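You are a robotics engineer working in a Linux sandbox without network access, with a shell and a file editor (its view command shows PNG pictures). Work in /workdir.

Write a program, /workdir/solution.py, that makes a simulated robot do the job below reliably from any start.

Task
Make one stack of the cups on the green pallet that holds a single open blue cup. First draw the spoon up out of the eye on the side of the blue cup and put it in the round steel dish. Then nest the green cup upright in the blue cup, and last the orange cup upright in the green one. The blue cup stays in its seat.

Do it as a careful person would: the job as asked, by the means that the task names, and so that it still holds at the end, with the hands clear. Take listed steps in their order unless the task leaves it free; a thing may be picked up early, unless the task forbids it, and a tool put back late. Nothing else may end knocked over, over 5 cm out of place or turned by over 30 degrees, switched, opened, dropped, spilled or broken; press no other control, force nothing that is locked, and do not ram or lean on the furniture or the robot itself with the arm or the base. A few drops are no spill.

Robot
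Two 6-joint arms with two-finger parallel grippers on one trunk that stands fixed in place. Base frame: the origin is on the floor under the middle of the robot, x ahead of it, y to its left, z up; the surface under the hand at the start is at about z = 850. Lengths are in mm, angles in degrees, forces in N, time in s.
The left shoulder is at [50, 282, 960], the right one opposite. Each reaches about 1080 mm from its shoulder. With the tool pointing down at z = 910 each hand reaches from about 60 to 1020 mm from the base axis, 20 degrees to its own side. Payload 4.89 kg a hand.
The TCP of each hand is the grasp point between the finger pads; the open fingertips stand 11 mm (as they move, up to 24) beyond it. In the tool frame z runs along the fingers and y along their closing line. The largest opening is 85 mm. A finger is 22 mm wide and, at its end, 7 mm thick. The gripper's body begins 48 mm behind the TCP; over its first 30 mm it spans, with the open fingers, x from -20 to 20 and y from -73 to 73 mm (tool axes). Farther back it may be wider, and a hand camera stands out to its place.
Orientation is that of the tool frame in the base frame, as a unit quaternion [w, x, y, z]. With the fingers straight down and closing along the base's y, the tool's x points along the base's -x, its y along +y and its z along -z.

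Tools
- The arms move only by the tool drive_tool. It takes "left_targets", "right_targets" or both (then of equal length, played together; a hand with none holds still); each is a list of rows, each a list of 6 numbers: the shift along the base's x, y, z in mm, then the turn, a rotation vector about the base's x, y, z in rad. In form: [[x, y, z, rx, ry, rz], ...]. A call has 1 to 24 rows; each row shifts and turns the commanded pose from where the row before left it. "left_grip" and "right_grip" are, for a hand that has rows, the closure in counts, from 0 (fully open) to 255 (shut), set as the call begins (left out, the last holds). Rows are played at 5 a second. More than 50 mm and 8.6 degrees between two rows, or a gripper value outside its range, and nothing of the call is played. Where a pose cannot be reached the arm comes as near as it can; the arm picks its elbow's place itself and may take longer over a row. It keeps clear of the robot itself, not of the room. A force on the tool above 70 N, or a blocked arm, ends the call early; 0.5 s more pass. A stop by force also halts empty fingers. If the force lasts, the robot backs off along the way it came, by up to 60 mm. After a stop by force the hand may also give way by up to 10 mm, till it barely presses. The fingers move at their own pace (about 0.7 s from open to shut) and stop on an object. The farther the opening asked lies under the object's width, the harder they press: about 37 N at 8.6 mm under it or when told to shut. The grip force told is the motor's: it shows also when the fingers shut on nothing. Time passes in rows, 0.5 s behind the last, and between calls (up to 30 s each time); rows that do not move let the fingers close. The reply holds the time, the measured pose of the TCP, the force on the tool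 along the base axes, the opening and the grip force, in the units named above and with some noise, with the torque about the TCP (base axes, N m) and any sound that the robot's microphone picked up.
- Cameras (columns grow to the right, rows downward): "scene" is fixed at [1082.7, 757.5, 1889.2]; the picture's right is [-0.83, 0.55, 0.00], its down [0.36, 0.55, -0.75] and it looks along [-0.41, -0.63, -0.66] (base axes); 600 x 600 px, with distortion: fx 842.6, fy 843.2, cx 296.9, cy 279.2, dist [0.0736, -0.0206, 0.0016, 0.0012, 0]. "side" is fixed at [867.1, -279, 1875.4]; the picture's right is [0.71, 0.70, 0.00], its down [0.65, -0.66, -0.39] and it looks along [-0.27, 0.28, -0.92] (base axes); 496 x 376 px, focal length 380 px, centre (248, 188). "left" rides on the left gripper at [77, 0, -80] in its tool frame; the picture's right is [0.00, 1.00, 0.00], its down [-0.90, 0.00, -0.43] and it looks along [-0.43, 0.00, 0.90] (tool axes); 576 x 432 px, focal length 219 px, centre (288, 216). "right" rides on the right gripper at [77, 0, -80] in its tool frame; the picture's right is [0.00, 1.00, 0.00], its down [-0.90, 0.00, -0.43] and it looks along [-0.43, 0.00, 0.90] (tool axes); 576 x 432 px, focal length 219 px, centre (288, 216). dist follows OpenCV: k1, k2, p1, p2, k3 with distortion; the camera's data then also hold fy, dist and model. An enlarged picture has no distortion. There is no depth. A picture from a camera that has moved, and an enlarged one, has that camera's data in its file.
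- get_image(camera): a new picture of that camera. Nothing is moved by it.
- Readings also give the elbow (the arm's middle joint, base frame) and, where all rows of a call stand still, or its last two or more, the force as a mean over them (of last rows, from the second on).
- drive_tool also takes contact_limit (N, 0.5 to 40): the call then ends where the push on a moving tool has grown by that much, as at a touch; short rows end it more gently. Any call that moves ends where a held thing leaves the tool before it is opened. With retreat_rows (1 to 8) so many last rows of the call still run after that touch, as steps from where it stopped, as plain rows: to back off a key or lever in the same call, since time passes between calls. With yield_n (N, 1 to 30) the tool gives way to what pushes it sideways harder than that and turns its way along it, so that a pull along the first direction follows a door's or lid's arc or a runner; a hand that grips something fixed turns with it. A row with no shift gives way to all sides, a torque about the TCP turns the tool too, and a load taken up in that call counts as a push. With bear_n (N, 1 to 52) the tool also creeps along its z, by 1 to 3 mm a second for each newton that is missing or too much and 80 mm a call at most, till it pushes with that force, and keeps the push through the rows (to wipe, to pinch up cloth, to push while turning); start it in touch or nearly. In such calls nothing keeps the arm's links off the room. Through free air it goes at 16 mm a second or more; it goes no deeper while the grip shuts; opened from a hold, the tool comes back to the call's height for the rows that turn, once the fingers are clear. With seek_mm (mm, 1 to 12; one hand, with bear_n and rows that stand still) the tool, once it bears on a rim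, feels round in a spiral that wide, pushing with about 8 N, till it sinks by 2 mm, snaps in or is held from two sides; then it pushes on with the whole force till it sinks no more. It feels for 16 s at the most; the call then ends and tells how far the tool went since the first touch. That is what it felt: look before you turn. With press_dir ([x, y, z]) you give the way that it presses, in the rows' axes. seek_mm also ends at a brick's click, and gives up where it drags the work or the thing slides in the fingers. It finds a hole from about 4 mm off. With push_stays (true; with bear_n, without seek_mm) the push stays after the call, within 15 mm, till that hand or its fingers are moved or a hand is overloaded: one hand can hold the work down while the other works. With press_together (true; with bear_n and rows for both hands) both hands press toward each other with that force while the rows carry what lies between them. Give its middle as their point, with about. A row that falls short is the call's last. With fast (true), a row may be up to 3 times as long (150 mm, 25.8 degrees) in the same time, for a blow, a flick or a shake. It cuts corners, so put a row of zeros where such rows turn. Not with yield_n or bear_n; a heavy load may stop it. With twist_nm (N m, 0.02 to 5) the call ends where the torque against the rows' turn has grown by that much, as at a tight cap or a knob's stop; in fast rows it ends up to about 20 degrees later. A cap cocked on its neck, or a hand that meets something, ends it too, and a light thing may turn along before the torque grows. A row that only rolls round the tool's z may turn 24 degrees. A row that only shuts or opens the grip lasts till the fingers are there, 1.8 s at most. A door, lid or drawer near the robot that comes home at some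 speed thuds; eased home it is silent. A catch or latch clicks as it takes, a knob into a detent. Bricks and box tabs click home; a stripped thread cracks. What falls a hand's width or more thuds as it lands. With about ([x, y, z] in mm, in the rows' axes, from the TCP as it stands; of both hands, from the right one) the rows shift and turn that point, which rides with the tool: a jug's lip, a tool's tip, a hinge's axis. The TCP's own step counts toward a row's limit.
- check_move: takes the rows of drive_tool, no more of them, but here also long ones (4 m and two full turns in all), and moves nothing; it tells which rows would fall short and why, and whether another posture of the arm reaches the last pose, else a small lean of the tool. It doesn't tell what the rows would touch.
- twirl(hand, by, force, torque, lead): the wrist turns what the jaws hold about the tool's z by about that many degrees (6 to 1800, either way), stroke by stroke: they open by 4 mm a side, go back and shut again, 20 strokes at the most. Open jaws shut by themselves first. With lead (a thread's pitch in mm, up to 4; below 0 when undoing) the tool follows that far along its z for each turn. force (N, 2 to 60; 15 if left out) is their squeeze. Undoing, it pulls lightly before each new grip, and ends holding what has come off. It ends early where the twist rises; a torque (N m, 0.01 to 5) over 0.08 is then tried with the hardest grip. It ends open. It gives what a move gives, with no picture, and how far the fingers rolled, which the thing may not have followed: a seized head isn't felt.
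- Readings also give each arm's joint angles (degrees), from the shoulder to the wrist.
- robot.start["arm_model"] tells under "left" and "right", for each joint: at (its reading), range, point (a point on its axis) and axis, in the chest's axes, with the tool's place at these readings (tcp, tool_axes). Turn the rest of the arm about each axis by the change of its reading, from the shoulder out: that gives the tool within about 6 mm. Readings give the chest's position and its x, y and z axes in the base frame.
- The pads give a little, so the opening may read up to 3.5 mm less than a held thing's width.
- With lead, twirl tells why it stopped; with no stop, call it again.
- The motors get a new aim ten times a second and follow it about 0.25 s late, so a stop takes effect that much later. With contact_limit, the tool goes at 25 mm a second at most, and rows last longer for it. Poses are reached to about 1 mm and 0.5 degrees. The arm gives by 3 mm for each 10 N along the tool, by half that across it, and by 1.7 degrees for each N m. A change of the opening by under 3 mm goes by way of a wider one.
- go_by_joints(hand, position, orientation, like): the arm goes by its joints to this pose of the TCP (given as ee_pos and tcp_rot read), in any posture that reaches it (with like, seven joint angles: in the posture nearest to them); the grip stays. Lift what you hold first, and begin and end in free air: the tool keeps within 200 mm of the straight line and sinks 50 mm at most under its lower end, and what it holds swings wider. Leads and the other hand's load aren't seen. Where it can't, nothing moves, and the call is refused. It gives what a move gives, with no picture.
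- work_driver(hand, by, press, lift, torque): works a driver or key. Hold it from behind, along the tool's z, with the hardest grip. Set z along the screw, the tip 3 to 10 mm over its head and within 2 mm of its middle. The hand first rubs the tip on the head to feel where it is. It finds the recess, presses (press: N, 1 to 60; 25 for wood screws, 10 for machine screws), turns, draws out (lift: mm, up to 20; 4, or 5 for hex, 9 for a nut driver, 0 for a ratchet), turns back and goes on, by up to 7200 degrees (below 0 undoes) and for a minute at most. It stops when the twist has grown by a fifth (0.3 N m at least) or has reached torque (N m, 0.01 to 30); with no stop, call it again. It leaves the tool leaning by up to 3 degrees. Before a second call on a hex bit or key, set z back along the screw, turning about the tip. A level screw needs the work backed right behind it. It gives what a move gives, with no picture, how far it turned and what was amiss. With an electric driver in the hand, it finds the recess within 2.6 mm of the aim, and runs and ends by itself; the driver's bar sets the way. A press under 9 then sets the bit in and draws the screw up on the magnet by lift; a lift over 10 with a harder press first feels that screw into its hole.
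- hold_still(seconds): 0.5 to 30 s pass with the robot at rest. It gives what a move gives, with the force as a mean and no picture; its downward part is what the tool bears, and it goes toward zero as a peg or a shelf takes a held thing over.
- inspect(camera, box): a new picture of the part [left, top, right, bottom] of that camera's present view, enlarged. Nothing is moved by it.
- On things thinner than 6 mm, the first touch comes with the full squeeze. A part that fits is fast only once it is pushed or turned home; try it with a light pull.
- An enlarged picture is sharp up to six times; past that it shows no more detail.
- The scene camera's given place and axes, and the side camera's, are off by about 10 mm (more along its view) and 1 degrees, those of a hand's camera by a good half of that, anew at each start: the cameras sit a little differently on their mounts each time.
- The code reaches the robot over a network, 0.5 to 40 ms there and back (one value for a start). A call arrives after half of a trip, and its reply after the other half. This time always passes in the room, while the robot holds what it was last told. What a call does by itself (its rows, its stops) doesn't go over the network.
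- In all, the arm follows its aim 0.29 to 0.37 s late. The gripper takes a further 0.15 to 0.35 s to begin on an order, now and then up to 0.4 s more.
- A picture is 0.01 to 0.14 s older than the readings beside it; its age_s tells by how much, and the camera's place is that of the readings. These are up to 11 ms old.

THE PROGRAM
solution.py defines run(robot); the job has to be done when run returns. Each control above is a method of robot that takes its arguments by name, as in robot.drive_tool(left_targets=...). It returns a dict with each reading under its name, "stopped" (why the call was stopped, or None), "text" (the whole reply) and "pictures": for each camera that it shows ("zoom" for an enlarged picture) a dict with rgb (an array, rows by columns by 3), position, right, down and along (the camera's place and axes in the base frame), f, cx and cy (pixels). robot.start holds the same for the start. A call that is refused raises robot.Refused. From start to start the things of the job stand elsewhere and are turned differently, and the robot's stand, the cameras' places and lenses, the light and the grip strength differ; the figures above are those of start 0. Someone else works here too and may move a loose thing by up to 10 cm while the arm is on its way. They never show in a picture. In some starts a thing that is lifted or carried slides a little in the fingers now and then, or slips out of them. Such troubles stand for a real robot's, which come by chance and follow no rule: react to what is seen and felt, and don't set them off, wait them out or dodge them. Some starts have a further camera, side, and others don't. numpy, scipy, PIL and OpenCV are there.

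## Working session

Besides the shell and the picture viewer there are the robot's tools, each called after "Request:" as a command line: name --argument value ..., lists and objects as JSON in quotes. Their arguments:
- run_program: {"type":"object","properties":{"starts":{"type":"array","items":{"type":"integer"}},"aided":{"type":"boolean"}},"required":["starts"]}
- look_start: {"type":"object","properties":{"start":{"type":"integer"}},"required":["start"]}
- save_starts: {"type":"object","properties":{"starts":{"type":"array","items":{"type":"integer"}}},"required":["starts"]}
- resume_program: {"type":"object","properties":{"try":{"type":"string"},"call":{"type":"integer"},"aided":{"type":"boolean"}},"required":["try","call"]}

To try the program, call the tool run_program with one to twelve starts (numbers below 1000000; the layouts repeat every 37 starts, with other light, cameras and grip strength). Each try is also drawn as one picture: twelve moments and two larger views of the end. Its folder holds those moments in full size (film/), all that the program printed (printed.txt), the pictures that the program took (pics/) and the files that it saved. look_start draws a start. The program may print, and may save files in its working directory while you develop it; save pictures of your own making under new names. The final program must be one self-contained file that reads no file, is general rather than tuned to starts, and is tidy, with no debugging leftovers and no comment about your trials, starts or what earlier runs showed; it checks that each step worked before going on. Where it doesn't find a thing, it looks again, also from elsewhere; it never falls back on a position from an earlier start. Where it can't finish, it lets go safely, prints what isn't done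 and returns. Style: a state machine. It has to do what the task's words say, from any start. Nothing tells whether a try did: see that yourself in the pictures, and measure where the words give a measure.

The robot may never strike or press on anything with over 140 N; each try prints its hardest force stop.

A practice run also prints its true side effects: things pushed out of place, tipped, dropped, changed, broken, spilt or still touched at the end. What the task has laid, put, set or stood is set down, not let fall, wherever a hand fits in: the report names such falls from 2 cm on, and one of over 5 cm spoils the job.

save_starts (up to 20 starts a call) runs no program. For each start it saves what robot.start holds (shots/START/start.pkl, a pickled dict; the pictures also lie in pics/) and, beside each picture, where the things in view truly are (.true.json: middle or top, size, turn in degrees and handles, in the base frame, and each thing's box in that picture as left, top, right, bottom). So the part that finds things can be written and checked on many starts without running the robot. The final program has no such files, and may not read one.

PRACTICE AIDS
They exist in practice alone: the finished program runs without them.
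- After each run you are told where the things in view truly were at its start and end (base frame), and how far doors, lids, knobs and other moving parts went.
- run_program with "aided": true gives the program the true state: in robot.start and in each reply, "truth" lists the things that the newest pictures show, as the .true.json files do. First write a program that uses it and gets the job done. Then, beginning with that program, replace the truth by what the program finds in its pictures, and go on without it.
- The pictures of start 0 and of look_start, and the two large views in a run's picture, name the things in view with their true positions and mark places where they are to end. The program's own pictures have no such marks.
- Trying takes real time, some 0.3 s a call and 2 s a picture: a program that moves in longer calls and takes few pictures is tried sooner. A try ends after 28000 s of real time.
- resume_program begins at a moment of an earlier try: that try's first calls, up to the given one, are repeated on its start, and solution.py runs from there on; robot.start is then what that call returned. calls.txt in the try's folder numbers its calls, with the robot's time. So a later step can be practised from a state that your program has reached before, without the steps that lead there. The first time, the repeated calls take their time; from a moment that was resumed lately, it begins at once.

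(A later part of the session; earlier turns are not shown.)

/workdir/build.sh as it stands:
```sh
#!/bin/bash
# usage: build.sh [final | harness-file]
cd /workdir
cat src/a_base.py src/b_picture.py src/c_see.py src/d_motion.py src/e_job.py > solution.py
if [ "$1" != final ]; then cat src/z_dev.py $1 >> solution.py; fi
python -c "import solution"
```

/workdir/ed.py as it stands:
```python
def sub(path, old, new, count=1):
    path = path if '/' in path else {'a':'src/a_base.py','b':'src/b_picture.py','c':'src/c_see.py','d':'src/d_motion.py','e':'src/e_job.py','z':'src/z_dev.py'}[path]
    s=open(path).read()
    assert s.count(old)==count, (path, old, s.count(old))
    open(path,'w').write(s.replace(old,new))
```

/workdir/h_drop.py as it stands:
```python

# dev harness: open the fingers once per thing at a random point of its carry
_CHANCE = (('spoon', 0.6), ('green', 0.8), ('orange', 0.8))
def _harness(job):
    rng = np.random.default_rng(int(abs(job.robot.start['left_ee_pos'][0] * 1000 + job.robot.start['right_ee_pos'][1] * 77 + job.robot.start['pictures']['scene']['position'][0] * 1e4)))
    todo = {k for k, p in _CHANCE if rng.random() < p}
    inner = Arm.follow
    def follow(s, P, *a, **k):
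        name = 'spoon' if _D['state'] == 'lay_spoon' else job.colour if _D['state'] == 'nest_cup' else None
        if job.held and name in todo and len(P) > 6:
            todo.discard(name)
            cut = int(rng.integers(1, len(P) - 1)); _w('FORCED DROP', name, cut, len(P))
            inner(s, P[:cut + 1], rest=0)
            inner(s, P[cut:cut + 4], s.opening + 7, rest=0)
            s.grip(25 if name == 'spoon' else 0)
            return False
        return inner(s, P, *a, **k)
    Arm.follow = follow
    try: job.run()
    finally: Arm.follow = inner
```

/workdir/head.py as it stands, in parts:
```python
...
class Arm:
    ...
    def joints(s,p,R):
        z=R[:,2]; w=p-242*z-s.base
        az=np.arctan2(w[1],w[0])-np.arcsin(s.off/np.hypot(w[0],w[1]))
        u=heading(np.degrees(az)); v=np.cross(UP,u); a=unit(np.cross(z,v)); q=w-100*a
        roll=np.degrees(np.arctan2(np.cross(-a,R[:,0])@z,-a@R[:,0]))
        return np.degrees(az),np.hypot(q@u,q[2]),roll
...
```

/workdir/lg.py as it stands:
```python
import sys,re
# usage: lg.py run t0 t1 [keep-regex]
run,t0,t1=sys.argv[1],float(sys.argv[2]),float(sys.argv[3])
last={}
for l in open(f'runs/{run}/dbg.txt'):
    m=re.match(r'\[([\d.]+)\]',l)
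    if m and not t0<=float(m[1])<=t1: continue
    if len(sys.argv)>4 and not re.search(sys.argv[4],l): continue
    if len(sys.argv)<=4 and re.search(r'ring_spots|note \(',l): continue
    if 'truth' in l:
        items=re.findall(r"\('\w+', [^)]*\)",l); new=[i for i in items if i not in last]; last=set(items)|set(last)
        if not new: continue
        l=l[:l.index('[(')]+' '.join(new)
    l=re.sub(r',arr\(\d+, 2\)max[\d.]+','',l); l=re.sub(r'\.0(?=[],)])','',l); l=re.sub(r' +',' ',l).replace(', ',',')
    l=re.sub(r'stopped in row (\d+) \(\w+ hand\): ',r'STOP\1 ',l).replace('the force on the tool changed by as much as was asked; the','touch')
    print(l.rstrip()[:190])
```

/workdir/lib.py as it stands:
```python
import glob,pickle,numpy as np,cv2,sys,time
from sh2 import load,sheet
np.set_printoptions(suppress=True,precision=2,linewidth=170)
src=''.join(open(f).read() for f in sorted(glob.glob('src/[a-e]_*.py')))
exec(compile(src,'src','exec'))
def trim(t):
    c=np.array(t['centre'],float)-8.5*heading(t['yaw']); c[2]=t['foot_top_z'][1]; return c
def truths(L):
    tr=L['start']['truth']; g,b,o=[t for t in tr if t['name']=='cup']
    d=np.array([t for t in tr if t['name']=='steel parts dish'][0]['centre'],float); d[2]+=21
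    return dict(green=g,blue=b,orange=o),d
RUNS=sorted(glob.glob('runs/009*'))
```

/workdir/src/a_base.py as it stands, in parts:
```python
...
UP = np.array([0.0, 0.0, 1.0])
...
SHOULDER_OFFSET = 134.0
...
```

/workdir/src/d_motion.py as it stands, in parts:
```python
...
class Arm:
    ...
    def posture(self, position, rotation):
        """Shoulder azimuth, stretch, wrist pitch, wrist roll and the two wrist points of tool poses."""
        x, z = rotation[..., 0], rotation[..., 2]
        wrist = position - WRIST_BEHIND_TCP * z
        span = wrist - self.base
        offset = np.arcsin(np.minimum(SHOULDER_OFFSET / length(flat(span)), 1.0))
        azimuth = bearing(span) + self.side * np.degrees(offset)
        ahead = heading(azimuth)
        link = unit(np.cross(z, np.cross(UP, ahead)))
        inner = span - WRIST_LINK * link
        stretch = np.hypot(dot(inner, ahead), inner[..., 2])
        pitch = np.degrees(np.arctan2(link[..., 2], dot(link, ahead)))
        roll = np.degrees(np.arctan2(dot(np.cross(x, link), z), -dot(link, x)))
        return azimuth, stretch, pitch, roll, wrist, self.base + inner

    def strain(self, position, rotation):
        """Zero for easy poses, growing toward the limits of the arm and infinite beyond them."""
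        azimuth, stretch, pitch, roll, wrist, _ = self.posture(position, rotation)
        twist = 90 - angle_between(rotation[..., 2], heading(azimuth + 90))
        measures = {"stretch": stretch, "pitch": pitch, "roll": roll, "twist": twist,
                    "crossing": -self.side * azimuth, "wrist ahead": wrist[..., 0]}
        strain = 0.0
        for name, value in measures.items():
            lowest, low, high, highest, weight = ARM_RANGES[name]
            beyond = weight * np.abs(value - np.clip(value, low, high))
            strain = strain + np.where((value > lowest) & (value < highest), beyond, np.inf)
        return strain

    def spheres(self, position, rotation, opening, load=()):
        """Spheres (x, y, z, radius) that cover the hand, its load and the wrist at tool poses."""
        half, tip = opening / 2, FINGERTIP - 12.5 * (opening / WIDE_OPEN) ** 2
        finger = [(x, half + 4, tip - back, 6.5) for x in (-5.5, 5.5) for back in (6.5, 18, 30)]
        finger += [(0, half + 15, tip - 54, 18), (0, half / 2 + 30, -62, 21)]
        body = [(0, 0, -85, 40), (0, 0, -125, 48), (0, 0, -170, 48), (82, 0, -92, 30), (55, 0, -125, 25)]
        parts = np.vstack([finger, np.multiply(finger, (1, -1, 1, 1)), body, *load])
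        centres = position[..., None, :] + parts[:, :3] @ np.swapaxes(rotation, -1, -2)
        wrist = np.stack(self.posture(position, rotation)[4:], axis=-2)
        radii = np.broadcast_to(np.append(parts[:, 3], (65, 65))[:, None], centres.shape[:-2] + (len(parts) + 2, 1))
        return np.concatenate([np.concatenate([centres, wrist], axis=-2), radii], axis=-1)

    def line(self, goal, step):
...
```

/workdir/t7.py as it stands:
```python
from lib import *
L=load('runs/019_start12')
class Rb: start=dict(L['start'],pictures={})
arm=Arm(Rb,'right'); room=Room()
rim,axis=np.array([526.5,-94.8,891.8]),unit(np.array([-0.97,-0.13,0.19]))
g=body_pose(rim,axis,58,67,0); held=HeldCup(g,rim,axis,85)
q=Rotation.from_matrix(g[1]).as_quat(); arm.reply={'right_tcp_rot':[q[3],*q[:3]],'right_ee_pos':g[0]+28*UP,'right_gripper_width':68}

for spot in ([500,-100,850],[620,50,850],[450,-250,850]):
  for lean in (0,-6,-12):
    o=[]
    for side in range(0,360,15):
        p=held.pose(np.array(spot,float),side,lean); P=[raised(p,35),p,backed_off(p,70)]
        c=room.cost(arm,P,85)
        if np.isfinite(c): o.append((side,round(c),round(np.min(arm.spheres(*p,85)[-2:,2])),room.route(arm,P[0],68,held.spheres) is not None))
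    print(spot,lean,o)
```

```bash
cd /workdir && python - <<'EOF'
from ed import sub
sub('d','''"""Shoulder azimuth, stretch, wrist pitch, wrist roll and the two wrist points of tool poses."""''','''"""Shoulder azimuth, stretch, wrist pitch, wrist roll and the places of the wrist's joints at tool poses."""''')
sub('d','''        return azimuth, stretch, pitch, roll, wrist, self.base + inner
''','''        forearm = inner + self.side * SHOULDER_OFFSET * np.cross(UP, ahead)
        return azimuth, stretch, pitch, roll, self.base + np.stack([span, inner, forearm], axis=-2)
''')
sub('d','''roll, wrist, _ = self.posture''','''roll, joints = self.posture''')
sub('d','''"wrist ahead": wrist[..., 0]}''','''"wrist ahead": joints[..., 0, 0]}''')
sub('d','''        wrist = np.stack(self.posture(position, rotation)[4:], axis=-2)
        radii = np.broadcast_to(np.append(parts[:, 3], (65, 65))[:, None], centres.shape[:-2] + (len(parts) + 2, 1))
        return np.concatenate([np.concatenate([centres, wrist], axis=-2), radii], axis=-1)
''','''        centres = np.concatenate([centres, self.posture(position, rotation)[4]], axis=-2)
        radii = np.broadcast_to(np.append(parts[:, 3], (65, 65, 60)), centres.shape[:-1])
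        return np.concatenate([centres, radii[..., None]], axis=-1)
''')
EOF
python t7.py | cut -c1-150 | head -4; ./build.sh h_drop.py; sed -i "s/(('spoon', 0.6), ('green', 0.8), ('orange', 0.8))/(('spoon', 0.6), ('green', 0.8), ('orange', 0.8))/" h_drop.py
```

```text
[500, -100, 850] 0 []
[500, -100, 850] -6 [(105, 153, 1070, True), (165, 148, 935, True), (180, 118, 924, True), (300, 143, 1074, True)]
[500, -100, 850] -12 [(75, 71, 1102, True), (90, 98, 1095, True), (105, 118, 1081, True), (165, 97, 964, True), (180, 81, 952, True), (240, 190, 967, 
[620, 50, 850] 0 []
```

Request:
run_program --starts '[10,11,14,18,19,40]' --aided true

```text
start 10: the program ran to its end; ended at 392 s after 263 calls; force stops 0; side effects: spoon was dropped, not set down; coffee spoon was let fall 9 cm into its place; picture: runs/025_start10/film.png
truly, at the start (base frame, mm): coffee spoon middle [844.0, 75.0, 942.0], turned -24.0 degrees; steel parts dish middle [804.0, -42.0, 873.0], turned 7.0 degrees; cup middle [375.0, 105.0, 898.0], turned 81.0 degrees; cup middle [852.0, 114.0, 925.0], turned -100.0 degrees; cup middle [543.0, 190.0, 898.0], turned 47.0 degrees; puzzle tray middle [620.0, 370.0, 856.0], turned -88.0 degrees
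truly, at the end (base frame, mm): coffee spoon middle [807.0, -38.0, 868.0], turned 145.0 degrees; steel parts dish middle [804.0, -42.0, 873.0], turned 7.0 degrees; cup middle [855.0, 133.0, 949.0], turned 78.0 degrees; cup middle [852.0, 116.0, 925.0], turned -102.0 degrees; cup middle [858.0, 117.0, 972.0], turned -57.0 degrees; lid stopper middle [529.0, 685.0, 872.0], turned to 0.0 degrees (shut 0.0, open 80.0); cup lid middle [519.0, 703.0, 860.0], turned 110.0 degrees
truly, parts that move: lid stopper turns from 0 (shut) to 80 (open) degrees: 0 at the start, 0 to 0 on the way, 0 at the end; rail carriage slides from 0 (shut) to 300 (open) mm: 0 at the start, 0 to 0 on the way, 0 at the end; red emergency stop slides from 0 (shut) to 8 (open) mm: 0 at the start, 0 to 0 on the way, 0 at the end; main switch turns from 0 (shut) to 90 (open) degrees: 90 at the start, 90 to 90 on the way, 90 at the end
lay_spoon: the load has slipped out of the fingers
nest_cup: the load has slipped out of the fingers
pinch_cup: the orange cup is not as it was seen
nest_cup: the load has slipped out of the fingers
Done: the spoon is in the dish and the cups are stacked.

start 11: the program ran to its end; ended at 444 s after 318 calls; force stops 0; side effects: none; picture: runs/025_start11/film.png
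truly, at the start (base frame, mm): coffee spoon middle [842.0, -94.0, 943.0], turned -38.0 degrees; steel parts dish middle [626.0, -303.0, 871.0], turned -160.0 degrees; cup middle [701.0, -67.0, 898.0], turned 93.0 degrees; cup middle [849.0, -55.0, 926.0], turned -100.0 degrees; cup middle [638.0, 166.0, 898.0], turned 165.0 degrees
truly, at the end (base frame, mm): coffee spoon middle [626.0, -304.0, 867.0], turned 90.0 degrees; steel parts dish middle [626.0, -303.0, 871.0], turned -160.0 degrees; cup middle [854.0, -37.0, 949.0], turned 62.0 degrees; cup middle [849.0, -53.0, 926.0], turned -99.0 degrees; cup middle [859.0, -45.0, 973.0], turned -4.0 degrees; lid stopper middle [528.0, 685.0, 872.0], turned to 0.0 degrees (shut 0.0, open 80.0); cup lid middle [519.0, 704.0, 860.0], turned 110.0 degrees
truly, parts that move: lid stopper turns from 0 (shut) to 80 (open) degrees: 0 at the start, 0 to 0 on the way, 0 at the end; rail carriage slides from 0 (shut) to 300 (open) mm: 0 at the start, 0 to 0 on the way, 0 at the end
lay_spoon: the load has slipped out of the fingers
nest_cup: the load has slipped out of the fingers
nest_cup: the load has slipped out of the fingers
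Done: the spoon is in the dish and the cups are stacked.

start 14: the program ran to its end; ended at 414 s after 294 calls; force stops 0; side effects: none; picture: runs/025_start14/film.png
truly, at the start (base frame, mm): coffee spoon middle [794.0, -82.0, 942.0], turned -24.0 degrees; steel parts dish middle [426.0, -337.0, 871.0], turned 38.0 degrees; cup middle [741.0, -208.0, 898.0], turned -41.0 degrees; cup middle [802.0, -43.0, 925.0], turned -100.0 degrees; cup middle [640.0, 95.0, 898.0], turned -73.0 degrees
truly, at the end (base frame, mm): coffee spoon middle [429.0, -338.0, 867.0], turned -74.0 degrees; steel parts dish middle [426.0, -337.0, 871.0], turned 38.0 degrees; cup middle [809.0, -39.0, 949.0], turned -38.0 degrees; cup middle [800.0, -42.0, 925.0], turned -105.0 degrees; cup middle [805.0, -26.0, 972.0], turned 73.0 degrees
truly, parts that move: lid stopper turns from 0 (shut) to 80 (open) degrees: 0 at the start, 0 to 0 on the way, 0 at the end
lay_spoon: the load has slipped out of the fingers
nest_cup: the load has slipped out of the fingers
nest_cup: the load has slipped out of the fingers
Done: the spoon is in the dish and the cups are stacked.

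start 18: the program ran to its end; ended at 476 s after 332 calls; force stops 0; side effects: spoon was dropped, not set down; coffee spoon was let fall 6 cm into its place; picture: runs/025_start18/film.png
truly, at the start (base frame, mm): coffee spoon middle [794.0, -83.0, 942.0], turned -24.0 degrees; steel parts dish middle [665.0, -340.0, 871.0], turned -47.0 degrees; cup middle [497.0, -307.0, 898.0], turned 95.0 degrees; cup middle [802.0, -44.0, 925.0], turned -100.0 degrees; cup middle [431.0, 35.0, 898.0], turned -164.0 degrees; cup pallet middle [600.0, -655.0, 875.0], turned -90.0 degrees; L-shaped puzzle piece middle [749.0, -490.0, 853.0], turned -172.0 degrees
truly, at the end (base frame, mm): coffee spoon middle [673.0, -338.0, 867.0], turned 123.0 degrees; steel parts dish middle [665.0, -340.0, 871.0], turned -47.0 degrees; cup middle [801.0, -27.0, 950.0], turned 93.0 degrees; cup middle [800.0, -44.0, 925.0], turned -101.0 degrees; cup middle [799.0, -27.0, 976.0], turned 104.0 degrees
truly, parts that move: lid stopper turns from 0 (shut) to 80 (open) degrees: 0 at the start, 0 to 0 on the way, 0 at the end
lay_spoon: the load has slipped out of the fingers
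fetch_spoon: the hand has no room at the spoon's bowl
lay_spoon: the load has slipped out of the fingers
nest_cup: the load has slipped out of the fingers
set_cup_down: the load has slipped out of the fingers
Done: the spoon is in the dish and the cups are stacked.

start 19: the program ran to its end; ended at 412 s after 296 calls; force stops 0; side effects: none; picture: runs/025_start19/film.png
truly, at the start (base frame, mm): coffee spoon middle [844.0, -137.0, 942.0], turned -24.0 degrees; steel parts dish middle [476.0, -381.0, 871.0], turned -92.0 degrees; cup middle [506.0, -162.0, 898.0], turned -49.0 degrees; cup middle [852.0, -98.0, 925.0], turned -100.0 degrees; cup middle [439.0, -3.0, 898.0], turned -43.0 degrees
truly, at the end (base frame, mm): coffee spoon middle [479.0, -381.0, 867.0], turned 90.0 degrees; steel parts dish middle [476.0, -381.0, 871.0], turned -92.0 degrees; cup middle [849.0, -97.0, 949.0], turned -110.0 degrees; cup middle [849.0, -97.0, 925.0], turned -110.0 degrees; cup middle [858.0, -95.0, 974.0], turned -54.0 degrees
truly, parts that move: lid stopper turns from 0 (shut) to 80 (open) degrees: 0 at the start, 0 to 0 on the way, 0 at the end
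lay_spoon: the load has slipped out of the fingers
nest_cup: the load has slipped out of the fingers
nest_cup: the load has slipped out of the fingers
Done: the spoon is in the dish and the cups are stacked.

start 40: the program ran to its end; ended at 329 s after 233 calls; force stops 0; side effects: none; picture: runs/025_start40/film.png
truly, at the start (base frame, mm): coffee spoon middle [679.0, -7.0, 942.0], turned -24.0 degrees; steel parts dish middle [446.0, -271.0, 871.0], turned -67.0 degrees; cup middle [362.0, 17.0, 898.0], turned -21.0 degrees; cup middle [687.0, 32.0, 925.0], turned -100.0 degrees; cup middle [412.0, 367.0, 898.0], turned 112.0 degrees; puzzle tray middle [570.0, 370.0, 856.0], turned -88.0 degrees
truly, at the end (base frame, mm): coffee spoon middle [448.0, -273.0, 867.0], turned 120.0 degrees; steel parts dish middle [446.0, -271.0, 871.0], turned -67.0 degrees; cup middle [696.0, 37.0, 949.0], turned -34.0 degrees; cup middle [687.0, 34.0, 925.0], turned -101.0 degrees; cup middle [681.0, 39.0, 974.0], turned -154.0 degrees
truly, parts that move: lid stopper turns from 0 (shut) to 80 (open) degrees: 0 at the start, 0 to 0 on the way, 0 at the end; red emergency stop slides from 0 (shut) to 8 (open) mm: 0 at the start, 0 to 0 on the way, 0 at the end
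lay_spoon: the load has slipped out of the fingers
nest_cup: the load has slipped out of the fingers
Done: the spoon is in the dish and the cups are stacked.
```

```bash
cd /workdir && for s in 10 11 14 18 19 40; do echo == $s; python lg.py 025_start$s 0 999 "." | awk '/STATE/{p=($3=="set_cup_down")} p||/overlap/' | cut -c1-130; done | head -60; python lg.py 025_start18 55 215 "truth|STATE (fetch|drag|lay)|PRINT|plan|STOP|stopped|FORCED" | cut -c1-150 | head -30
```

```text
== 10
[313.6] overlap 0.9
[322] STATE set_cup_down
[331.9] go left [588,40,925] n 32 err [-2.4,0.4,0.3] post [418,56,162] w 56.2 16.1
[331.9] plan 201 of 316 open 85.0 None
[333.6] go left [588,40,878] n 11 err [-1,0,30.1] post [420,56,162] w 56.2 16.4 STOP6 touch c
[335.6] go left [587,40,908] n 1 err [-0.7,0.9,0.3] post [418,56,161] w 85.2 0.2
[338.1] go left [525,41,942] n 9 err [1.1,0.1,-0.1] post [378,54,158] w 85.2 0.2
[338.1] note (orange,[598.5,40.1,963.1]) -> None
== 11
[210.5] overlap 0.87
[218.6] STATE set_cup_down
[226.3] go right [668,0,926] n 24 err [0.1,0.9,0.4] post [507,56,-162] w 68.1 21.0
[226.3] plan 370 of 153 open 85.0 None
[228.7] go right [668,0,879] n 11 err [0.6,0,15.4] post [508,57,-162] w 68.1 20.6 STOP9 touch
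[230.5] go right [669,0,894] n 1 err [-0.1,0,1] post [508,57,-162] w 85.4 0.0
[232.9] go right [608,0,929] n 9 err [-0.2,-0.2,-1.5] post [463,55,-160] w 85.4 0.0
[232.9] note (green,[680.5,-0.1,948.4]) -> None
[344.9] overlap 0.96
[351.8] STATE set_cup_down
[360.4] go right [751,278,926] n 28 err [-1.4,0.2,-0] post [713,58,165] w 67.3 20.8
[360.4] plan 330 of 165 open 85.0 None
[362.9] go right [751,278,879] n 11 err [-0.4,0.4,12.1] post [715,57,165] w 66.5 20.7 STOP10 touch
[364.8] go right [750,279,891] n 1 err [0,0.1,1.1] post [715,57,165] w 85.0 0.0
[367.2] go right [719,226,926] n 9 err [-0.6,-0.7,0.6] post [654,57,164] w 85.0 0.0
[367.2] note (orange,[754.7,289.3,945]) -> None
== 14
[341.2] overlap 0.89
[349.5] STATE set_cup_down
[359.7] go right [549,40,925] n 33 err [-1.5,0.4,0.5] post [424,59,-168] w 68.8 21.0
[359.7] plan 198 of 273 open 85.0 None
[361.8] go right [549,40,878] n 11 err [0.5,1.1,18.8] post [426,59,-168] w 68.4 20.6 STOP8 touch
[363.9] go right [550,41,897] n 1 err [0,0,0] post [426,59,-168] w 85.2 0.0
[366.1] go right [490,24,930] n 8 err [-0.3,-1.1,0] post [375,58,-166] w 85.2 0.0
[366.1] note (orange,[559.9,43.5,951.2]) -> None
== 18
[340.3] overlap 0.94
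[348.4] STATE set_cup_down
[356.7] go right [589,-40,925] n 25 err [0.2,-1,1.9] post [421,56,-162] w 67.9 32.4
[356.7] plan 164 of 284 open 85.0 None
[359.3] go right [589,-40,878] n 11 err [0.9,-0.1,7.5] post [423,56,-162] w 52.6 0.0 STOP11 the held thing left the tool; the comm
[359.3] PRINT set_cup_down: the load has slipped out of the fingers
[407.7] overlap 0.86
[416.1] STATE set_cup_down
[422.1] go right [549,-80,924] n 18 err [0.2,-0.4,0.2] post [363,56,-163] w 69.2 33.3
[422.1] plan 172 of 277 open 85.0 None
[424.1] go right [549,-80,877] n 11 err [-0.1,-0.6,19.5] post [364,57,-163] w 69.2 32.8 STOP8 touch
[426] go right [549,-80,896] n 1 err [-0.3,-0.2,0.7] post [364,57,-163] w 85.1 0.1
[428.2] go right [487,-80,931] n 8 err [-0.5,-1.3,-1.3] post [321,55,-159] w 85.1 0.1
[428.2] note (orange,[559.7,-80.4,951.8]) -> None
== 19
[215.6] overlap 0.9
[222.9] STATE set_cup_down
[229.7] go right [629,-78,924] n 21 err [0.3,-0.4,1.2] post [674,-43,35] w 67.6 31.4
[229.7] plan 257 of 167 open 85.0 None
[231.8] go right [629,-78,877] n 11 err [-0.1,0,18.1] post [667,-43,35] w 67.6 31.7 STOP8 touch
[234] go right [629,-78,895] n 1 err [0.1,-0.1,0.1] post [667,-43,35] w 85.2 0.0
[236.2] go right [670,-119,935] n 8 err [-0.2,-0,0] post [708,-44,32] w 85.2 0.1
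[236.2] note (green,[616,-66.1,948.7]) -> None
[345.6] overlap 0.95
[63.7] STATE lay_spoon
[63.7] FORCED DROP spoon 8 12
[69.6] PRINT lay_spoon: the load has slipped out of the fingers
[100.6] truth 20 ('cof',[745,-276,853],145,174) ('ste',[665,-340,871],-47,0) ('cup',[497,-307,898],95,0) ('cup',[801,-42,925],-101,0) ('cup',[431,35,8
[118.2] STATE fetch_spoon
[118.2] PRINT fetch_spoon: the hand has no room at the spoon's bowl
[118.2] STATE drag_spoon
[121.5] plan 348 of 133 open 0 [-36.1,60,0]
[124.7] go right [765,-290,867] n 14 err [-1.4,-3.3,10.5] post [625,-0,-30] w 0.0 26.9 STOP13 touch
[132.7] truth 25 ('cof',[715,-220,854],146,174)
[170.6] STATE fetch_spoon
[176.3] plan 62 of 15 open 40
[179.7] go right [688,-200,867] n 14 err [-0.3,-0.4,5.1] post [573,-0,43] w 41.0 0.2 STOP14 touch
[183.9] STATE lay_spoon
[186.4] plan 9 of 22 open 45 120
[186.4] truth 34 ('cof',[665,-338,958],123,176)
[187.8] plan 0 of 22 open 45 120
[187.8] truth 35 ('cof',[671,-342,956],123,175)
[192.4] go right [653,-312,886] n 20 err [1.3,-0.1,5.9] post [518,0,58] w 24.9 0.1 STOP20 the held thing left the tool; the commanded pose is now th
[192.4] PRINT lay_spoon: the load has slipped out of the fingers
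```

```bash
cd /workdir; ls; wc -l src/*; cat build.sh; cat src/a_base.py
```

```text
aided.py
build.sh
ed.py
errs.py
ex1.py
exp2.py
exp3.py
exp4.py
geo.py
h_chk.py
h_drop.py
h_fetch.py
head.py
held.sh
lg.py
lib.py
mont.py
pics
runs
sh2.py
sheet.py
shots
show.py
solution.py
src
src_v1
start0
summ.py
t1.py
t2.py
t3.py
t4.py
t5.py
t6.py
t7.py
v
  190 src/a_base.py
   49 src/b_picture.py
  287 src/c_see.py
   45 src/collect1.py
  241 src/d_motion.py
  576 src/e_job.py
   80 src/z_dev.py
 1468 total
#!/bin/bash
# usage: build.sh [final | harness-file]
cd /workdir
cat src/a_base.py src/b_picture.py src/c_see.py src/d_motion.py src/e_job.py > solution.py
if [ "$1" != final ]; then cat src/z_dev.py $1 >> solution.py; fi
python -c "import solution"
"""Put the spoon of the blue cup in the steel dish, then nest the green and the orange cup in the blue one.

Lengths are in mm and angles in degrees, in the base frame unless a name says otherwise.
A pose is a pair (position, rotation matrix). A cup is given by the middle of its rim and by its
axis, which points from the bottom to the mouth.
"""
from collections import Counter, namedtuple
from enum import Enum
from itertools import islice, product

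import cv2
import numpy as np
from scipy.ndimage import gaussian_filter, gaussian_filter1d
from scipy.optimize import least_squares, minimize
from scipy.spatial.transform import Rotation

UP = np.array([0.0, 0.0, 1.0])
TOOL_DOWN = np.diag([-1.0, 1.0, -1.0])
TABLE_ABOUT = 850.0
FAR = 1e4

# The hand and the arm.
CAMERA_PLACE = np.array([77.0, 0.0, -80.0])
CAMERA_AXES = np.array([[0.0, -0.9015, -0.4328], [1.0, 0.0, 0.0], [0.0, -0.4328, 0.9015]])
FINGERTIP = 23.5
FINGER_WIDTH = 22.0
WRIST_BEHIND_TCP = 242.0
WRIST_LINK = 100.0
SHOULDER_OFFSET = 134.0
WIDE_OPEN = 85.0
MOST_ROWS = 24
SMALLEST_BOX = (100, 80)

# For each measure of an arm's posture: its limits, the easy range between them, and the strain per unit outside it.
ARM_RANGES = {
    "stretch": (200, 310, 740, 808, 1),
    "pitch": (-50, -15, 60, 75, 2),
    "roll": (-168, -120, 120, 168, 1),
    "twist": (-52, -32, 32, 52, 5),
    "crossing": (-120, -90, 45, 63, 6),
    "wrist ahead": (200, 240, FAR, FAR, 1),
}

# For the left arm, and mirrored for the right: where it rests, and the places from which and at which it surveys.
REST_PLACE = (340.0, 560.0, 1240.0)
SWEEPS = ((((340, 200, 1290), (620, 300, 850)), ((420, 470, 1290), (600, 30, 850))),
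          (((640, 230, 1290), (800, 0, 850)), ((680, 360, 1290), (400, 50, 850))),
          (((330, 120, 1290), (450, -120, 850)), ((560, 200, 1290), (560, 480, 850))))
WORK_MIDDLE = np.array([630.0, 0.0, 0.0])

# Views of the stack that tell the mount of a hand's camera: azimuth from the arm's side, elevation, distance, roll.
CALIBRATION_VIEWS = ((0, 45, 290, 0), (60, 55, 170, -90), (0, 32, 200, 0), (-60, 55, 170, 90), (0, 90, 200, None))

# The cups.
CUP_HEIGHT = 95.0
RIM_RADIUS = 41.3
MOUTH_RADIUS = 39.4
BOTTOM_RADIUS = 27.4
BAND_DEPTH = 24.0
BAND_MIDDLE = 58.0
BAND_RADIUS = 37.6
EYE_DEPTH = 14.0
EYE_REACH = 58.0
WALL_TAPER = 8.3
NEST_PITCH = 24.5
SEAT_HEIGHT = 27.7
PALLET_HEIGHT = 51.0
PINCH_DEPTH = 28.0
EYE_OUTLINE = (43 + 10.5j, 55 + 10.5j, 57.2 + 9.6j, 58 + 7.5j)
SLOT_OUTLINE = (48, 48 + 6j, 54.5 + 6j)

# The spoon. Its outlines are halves, from the widest part of its bowl, with the real axis toward the bowl's tip.
BOWL_WIDTH = 29.4
BOWL_OUTLINE = (-12.5 + 11.4j, -7 + 13.8j, -1 + 14.7j, 4 + 14.2j, 11 + 12.3j, 17.5 + 8.8j, 21.8 + 4.8j, 23.3 + 1.2j)
NECK_AND_HANDLE = (-12.5 + 11.4j, -17 + 6j, -21 + 2.8j, -30 + 2.2j, -50 + 3j, -72 + 4.5j, -83 + 3.8j, -89 + 1j)
SPOON_MIDDLE = -33.0
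HANDLE_SLOPE = 10.7
BOWL_FROM_AXIS = 51.0
BOWL_ABOVE_RIM = 3.0

# The dish.
DISH_RADIUS = 74.0
DISH_HEIGHT = 42.0
DISH_FLOOR = 14.0

STACK_ORDER = ("green", "orange")
MOST_STEPS = 120
MOST_REPEATS = 6

# Lowest hue, highest hue and least saturation; lime is the colour of the pallets.
COLOURS = {"blue": (185, 212, 0.6), "green": (112, 150, 0.3), "orange": (15, 40, 0.42), "lime": (80, 111, 0.6)}

State = Enum("State", "SURVEY FIND_SPOON DRAW_SPOON FETCH_SPOON DRAG_SPOON LAY_SPOON CHECK_STACK FIND_CUP "
                      "RAISE_CUP PINCH_CUP SET_CUP_DOWN NEST_CUP RECOVER DONE")


class Trouble(Exception):
    """A step did not work, and the job has to go on in another state."""

    def __init__(self, complaint, then=State.RECOVER):
        super().__init__(complaint)
        self.then = then


def require(condition, complaint, then=State.RECOVER):
    if not condition:
        raise Trouble(complaint, then)


# ---------------------------------------------------------------- geometry

def length(v):
    return np.linalg.norm(v, axis=-1)


def unit(v):
    return v / np.maximum(length(v), 1e-9)[..., None]


def dot(a, b):
    return np.sum(a * b, axis=-1)


def flat(v):
    return v * np.array([1.0, 1.0, 0.0])


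def sin(angle):
    return np.sin(np.radians(angle))


def cos(angle):
    return np.cos(np.radians(angle))


def heading(angle):
    return np.stack([cos(angle), sin(angle), np.zeros(np.shape(angle))], axis=-1)


def skyward(azimuth, elevation):
    return heading(azimuth) * cos(elevation) + UP * sin(elevation)


def at_height(point, height):
    return flat(point) + height * UP


def bearing(v):
    return np.degrees(np.arctan2(v[..., 1], v[..., 0]))


def angle_between(a, b):
    return np.degrees(np.arccos(np.clip(dot(unit(a), unit(b)), -1.0, 1.0)))


def turn(axis, angle):
    return Rotation.from_rotvec(np.multiply.outer(np.radians(angle), unit(axis))).as_matrix()


def turn_size(a, b):
    return np.degrees(Rotation.from_matrix(a @ np.swapaxes(b, -1, -2)).magnitude())


def frame(z, x):
    """The rotation with this z axis whose x axis lies nearest to x."""
    z = unit(z)
    x = unit(x - z * dot(x, z)[..., None])
    return np.stack([x, np.cross(z, x), np.broadcast_to(z, x.shape)], axis=-1)


def plane_axes(normal):
    return frame(normal, np.eye(3)[np.argmin(np.abs(normal))])


def stacked(poses):
    return tuple(np.array(part) for part in zip(*poses))


def backed_off(pose, distance):
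    return pose[0] - distance * pose[1][:, 2], pose[1]


def raised(pose, height):
    return pose[0] + height * UP, pose[1]


def circle(centre, axis, radius, count=24):
    return centre + radius * heading(np.arange(count) * 360.0 / count) @ plane_axes(axis).T
```

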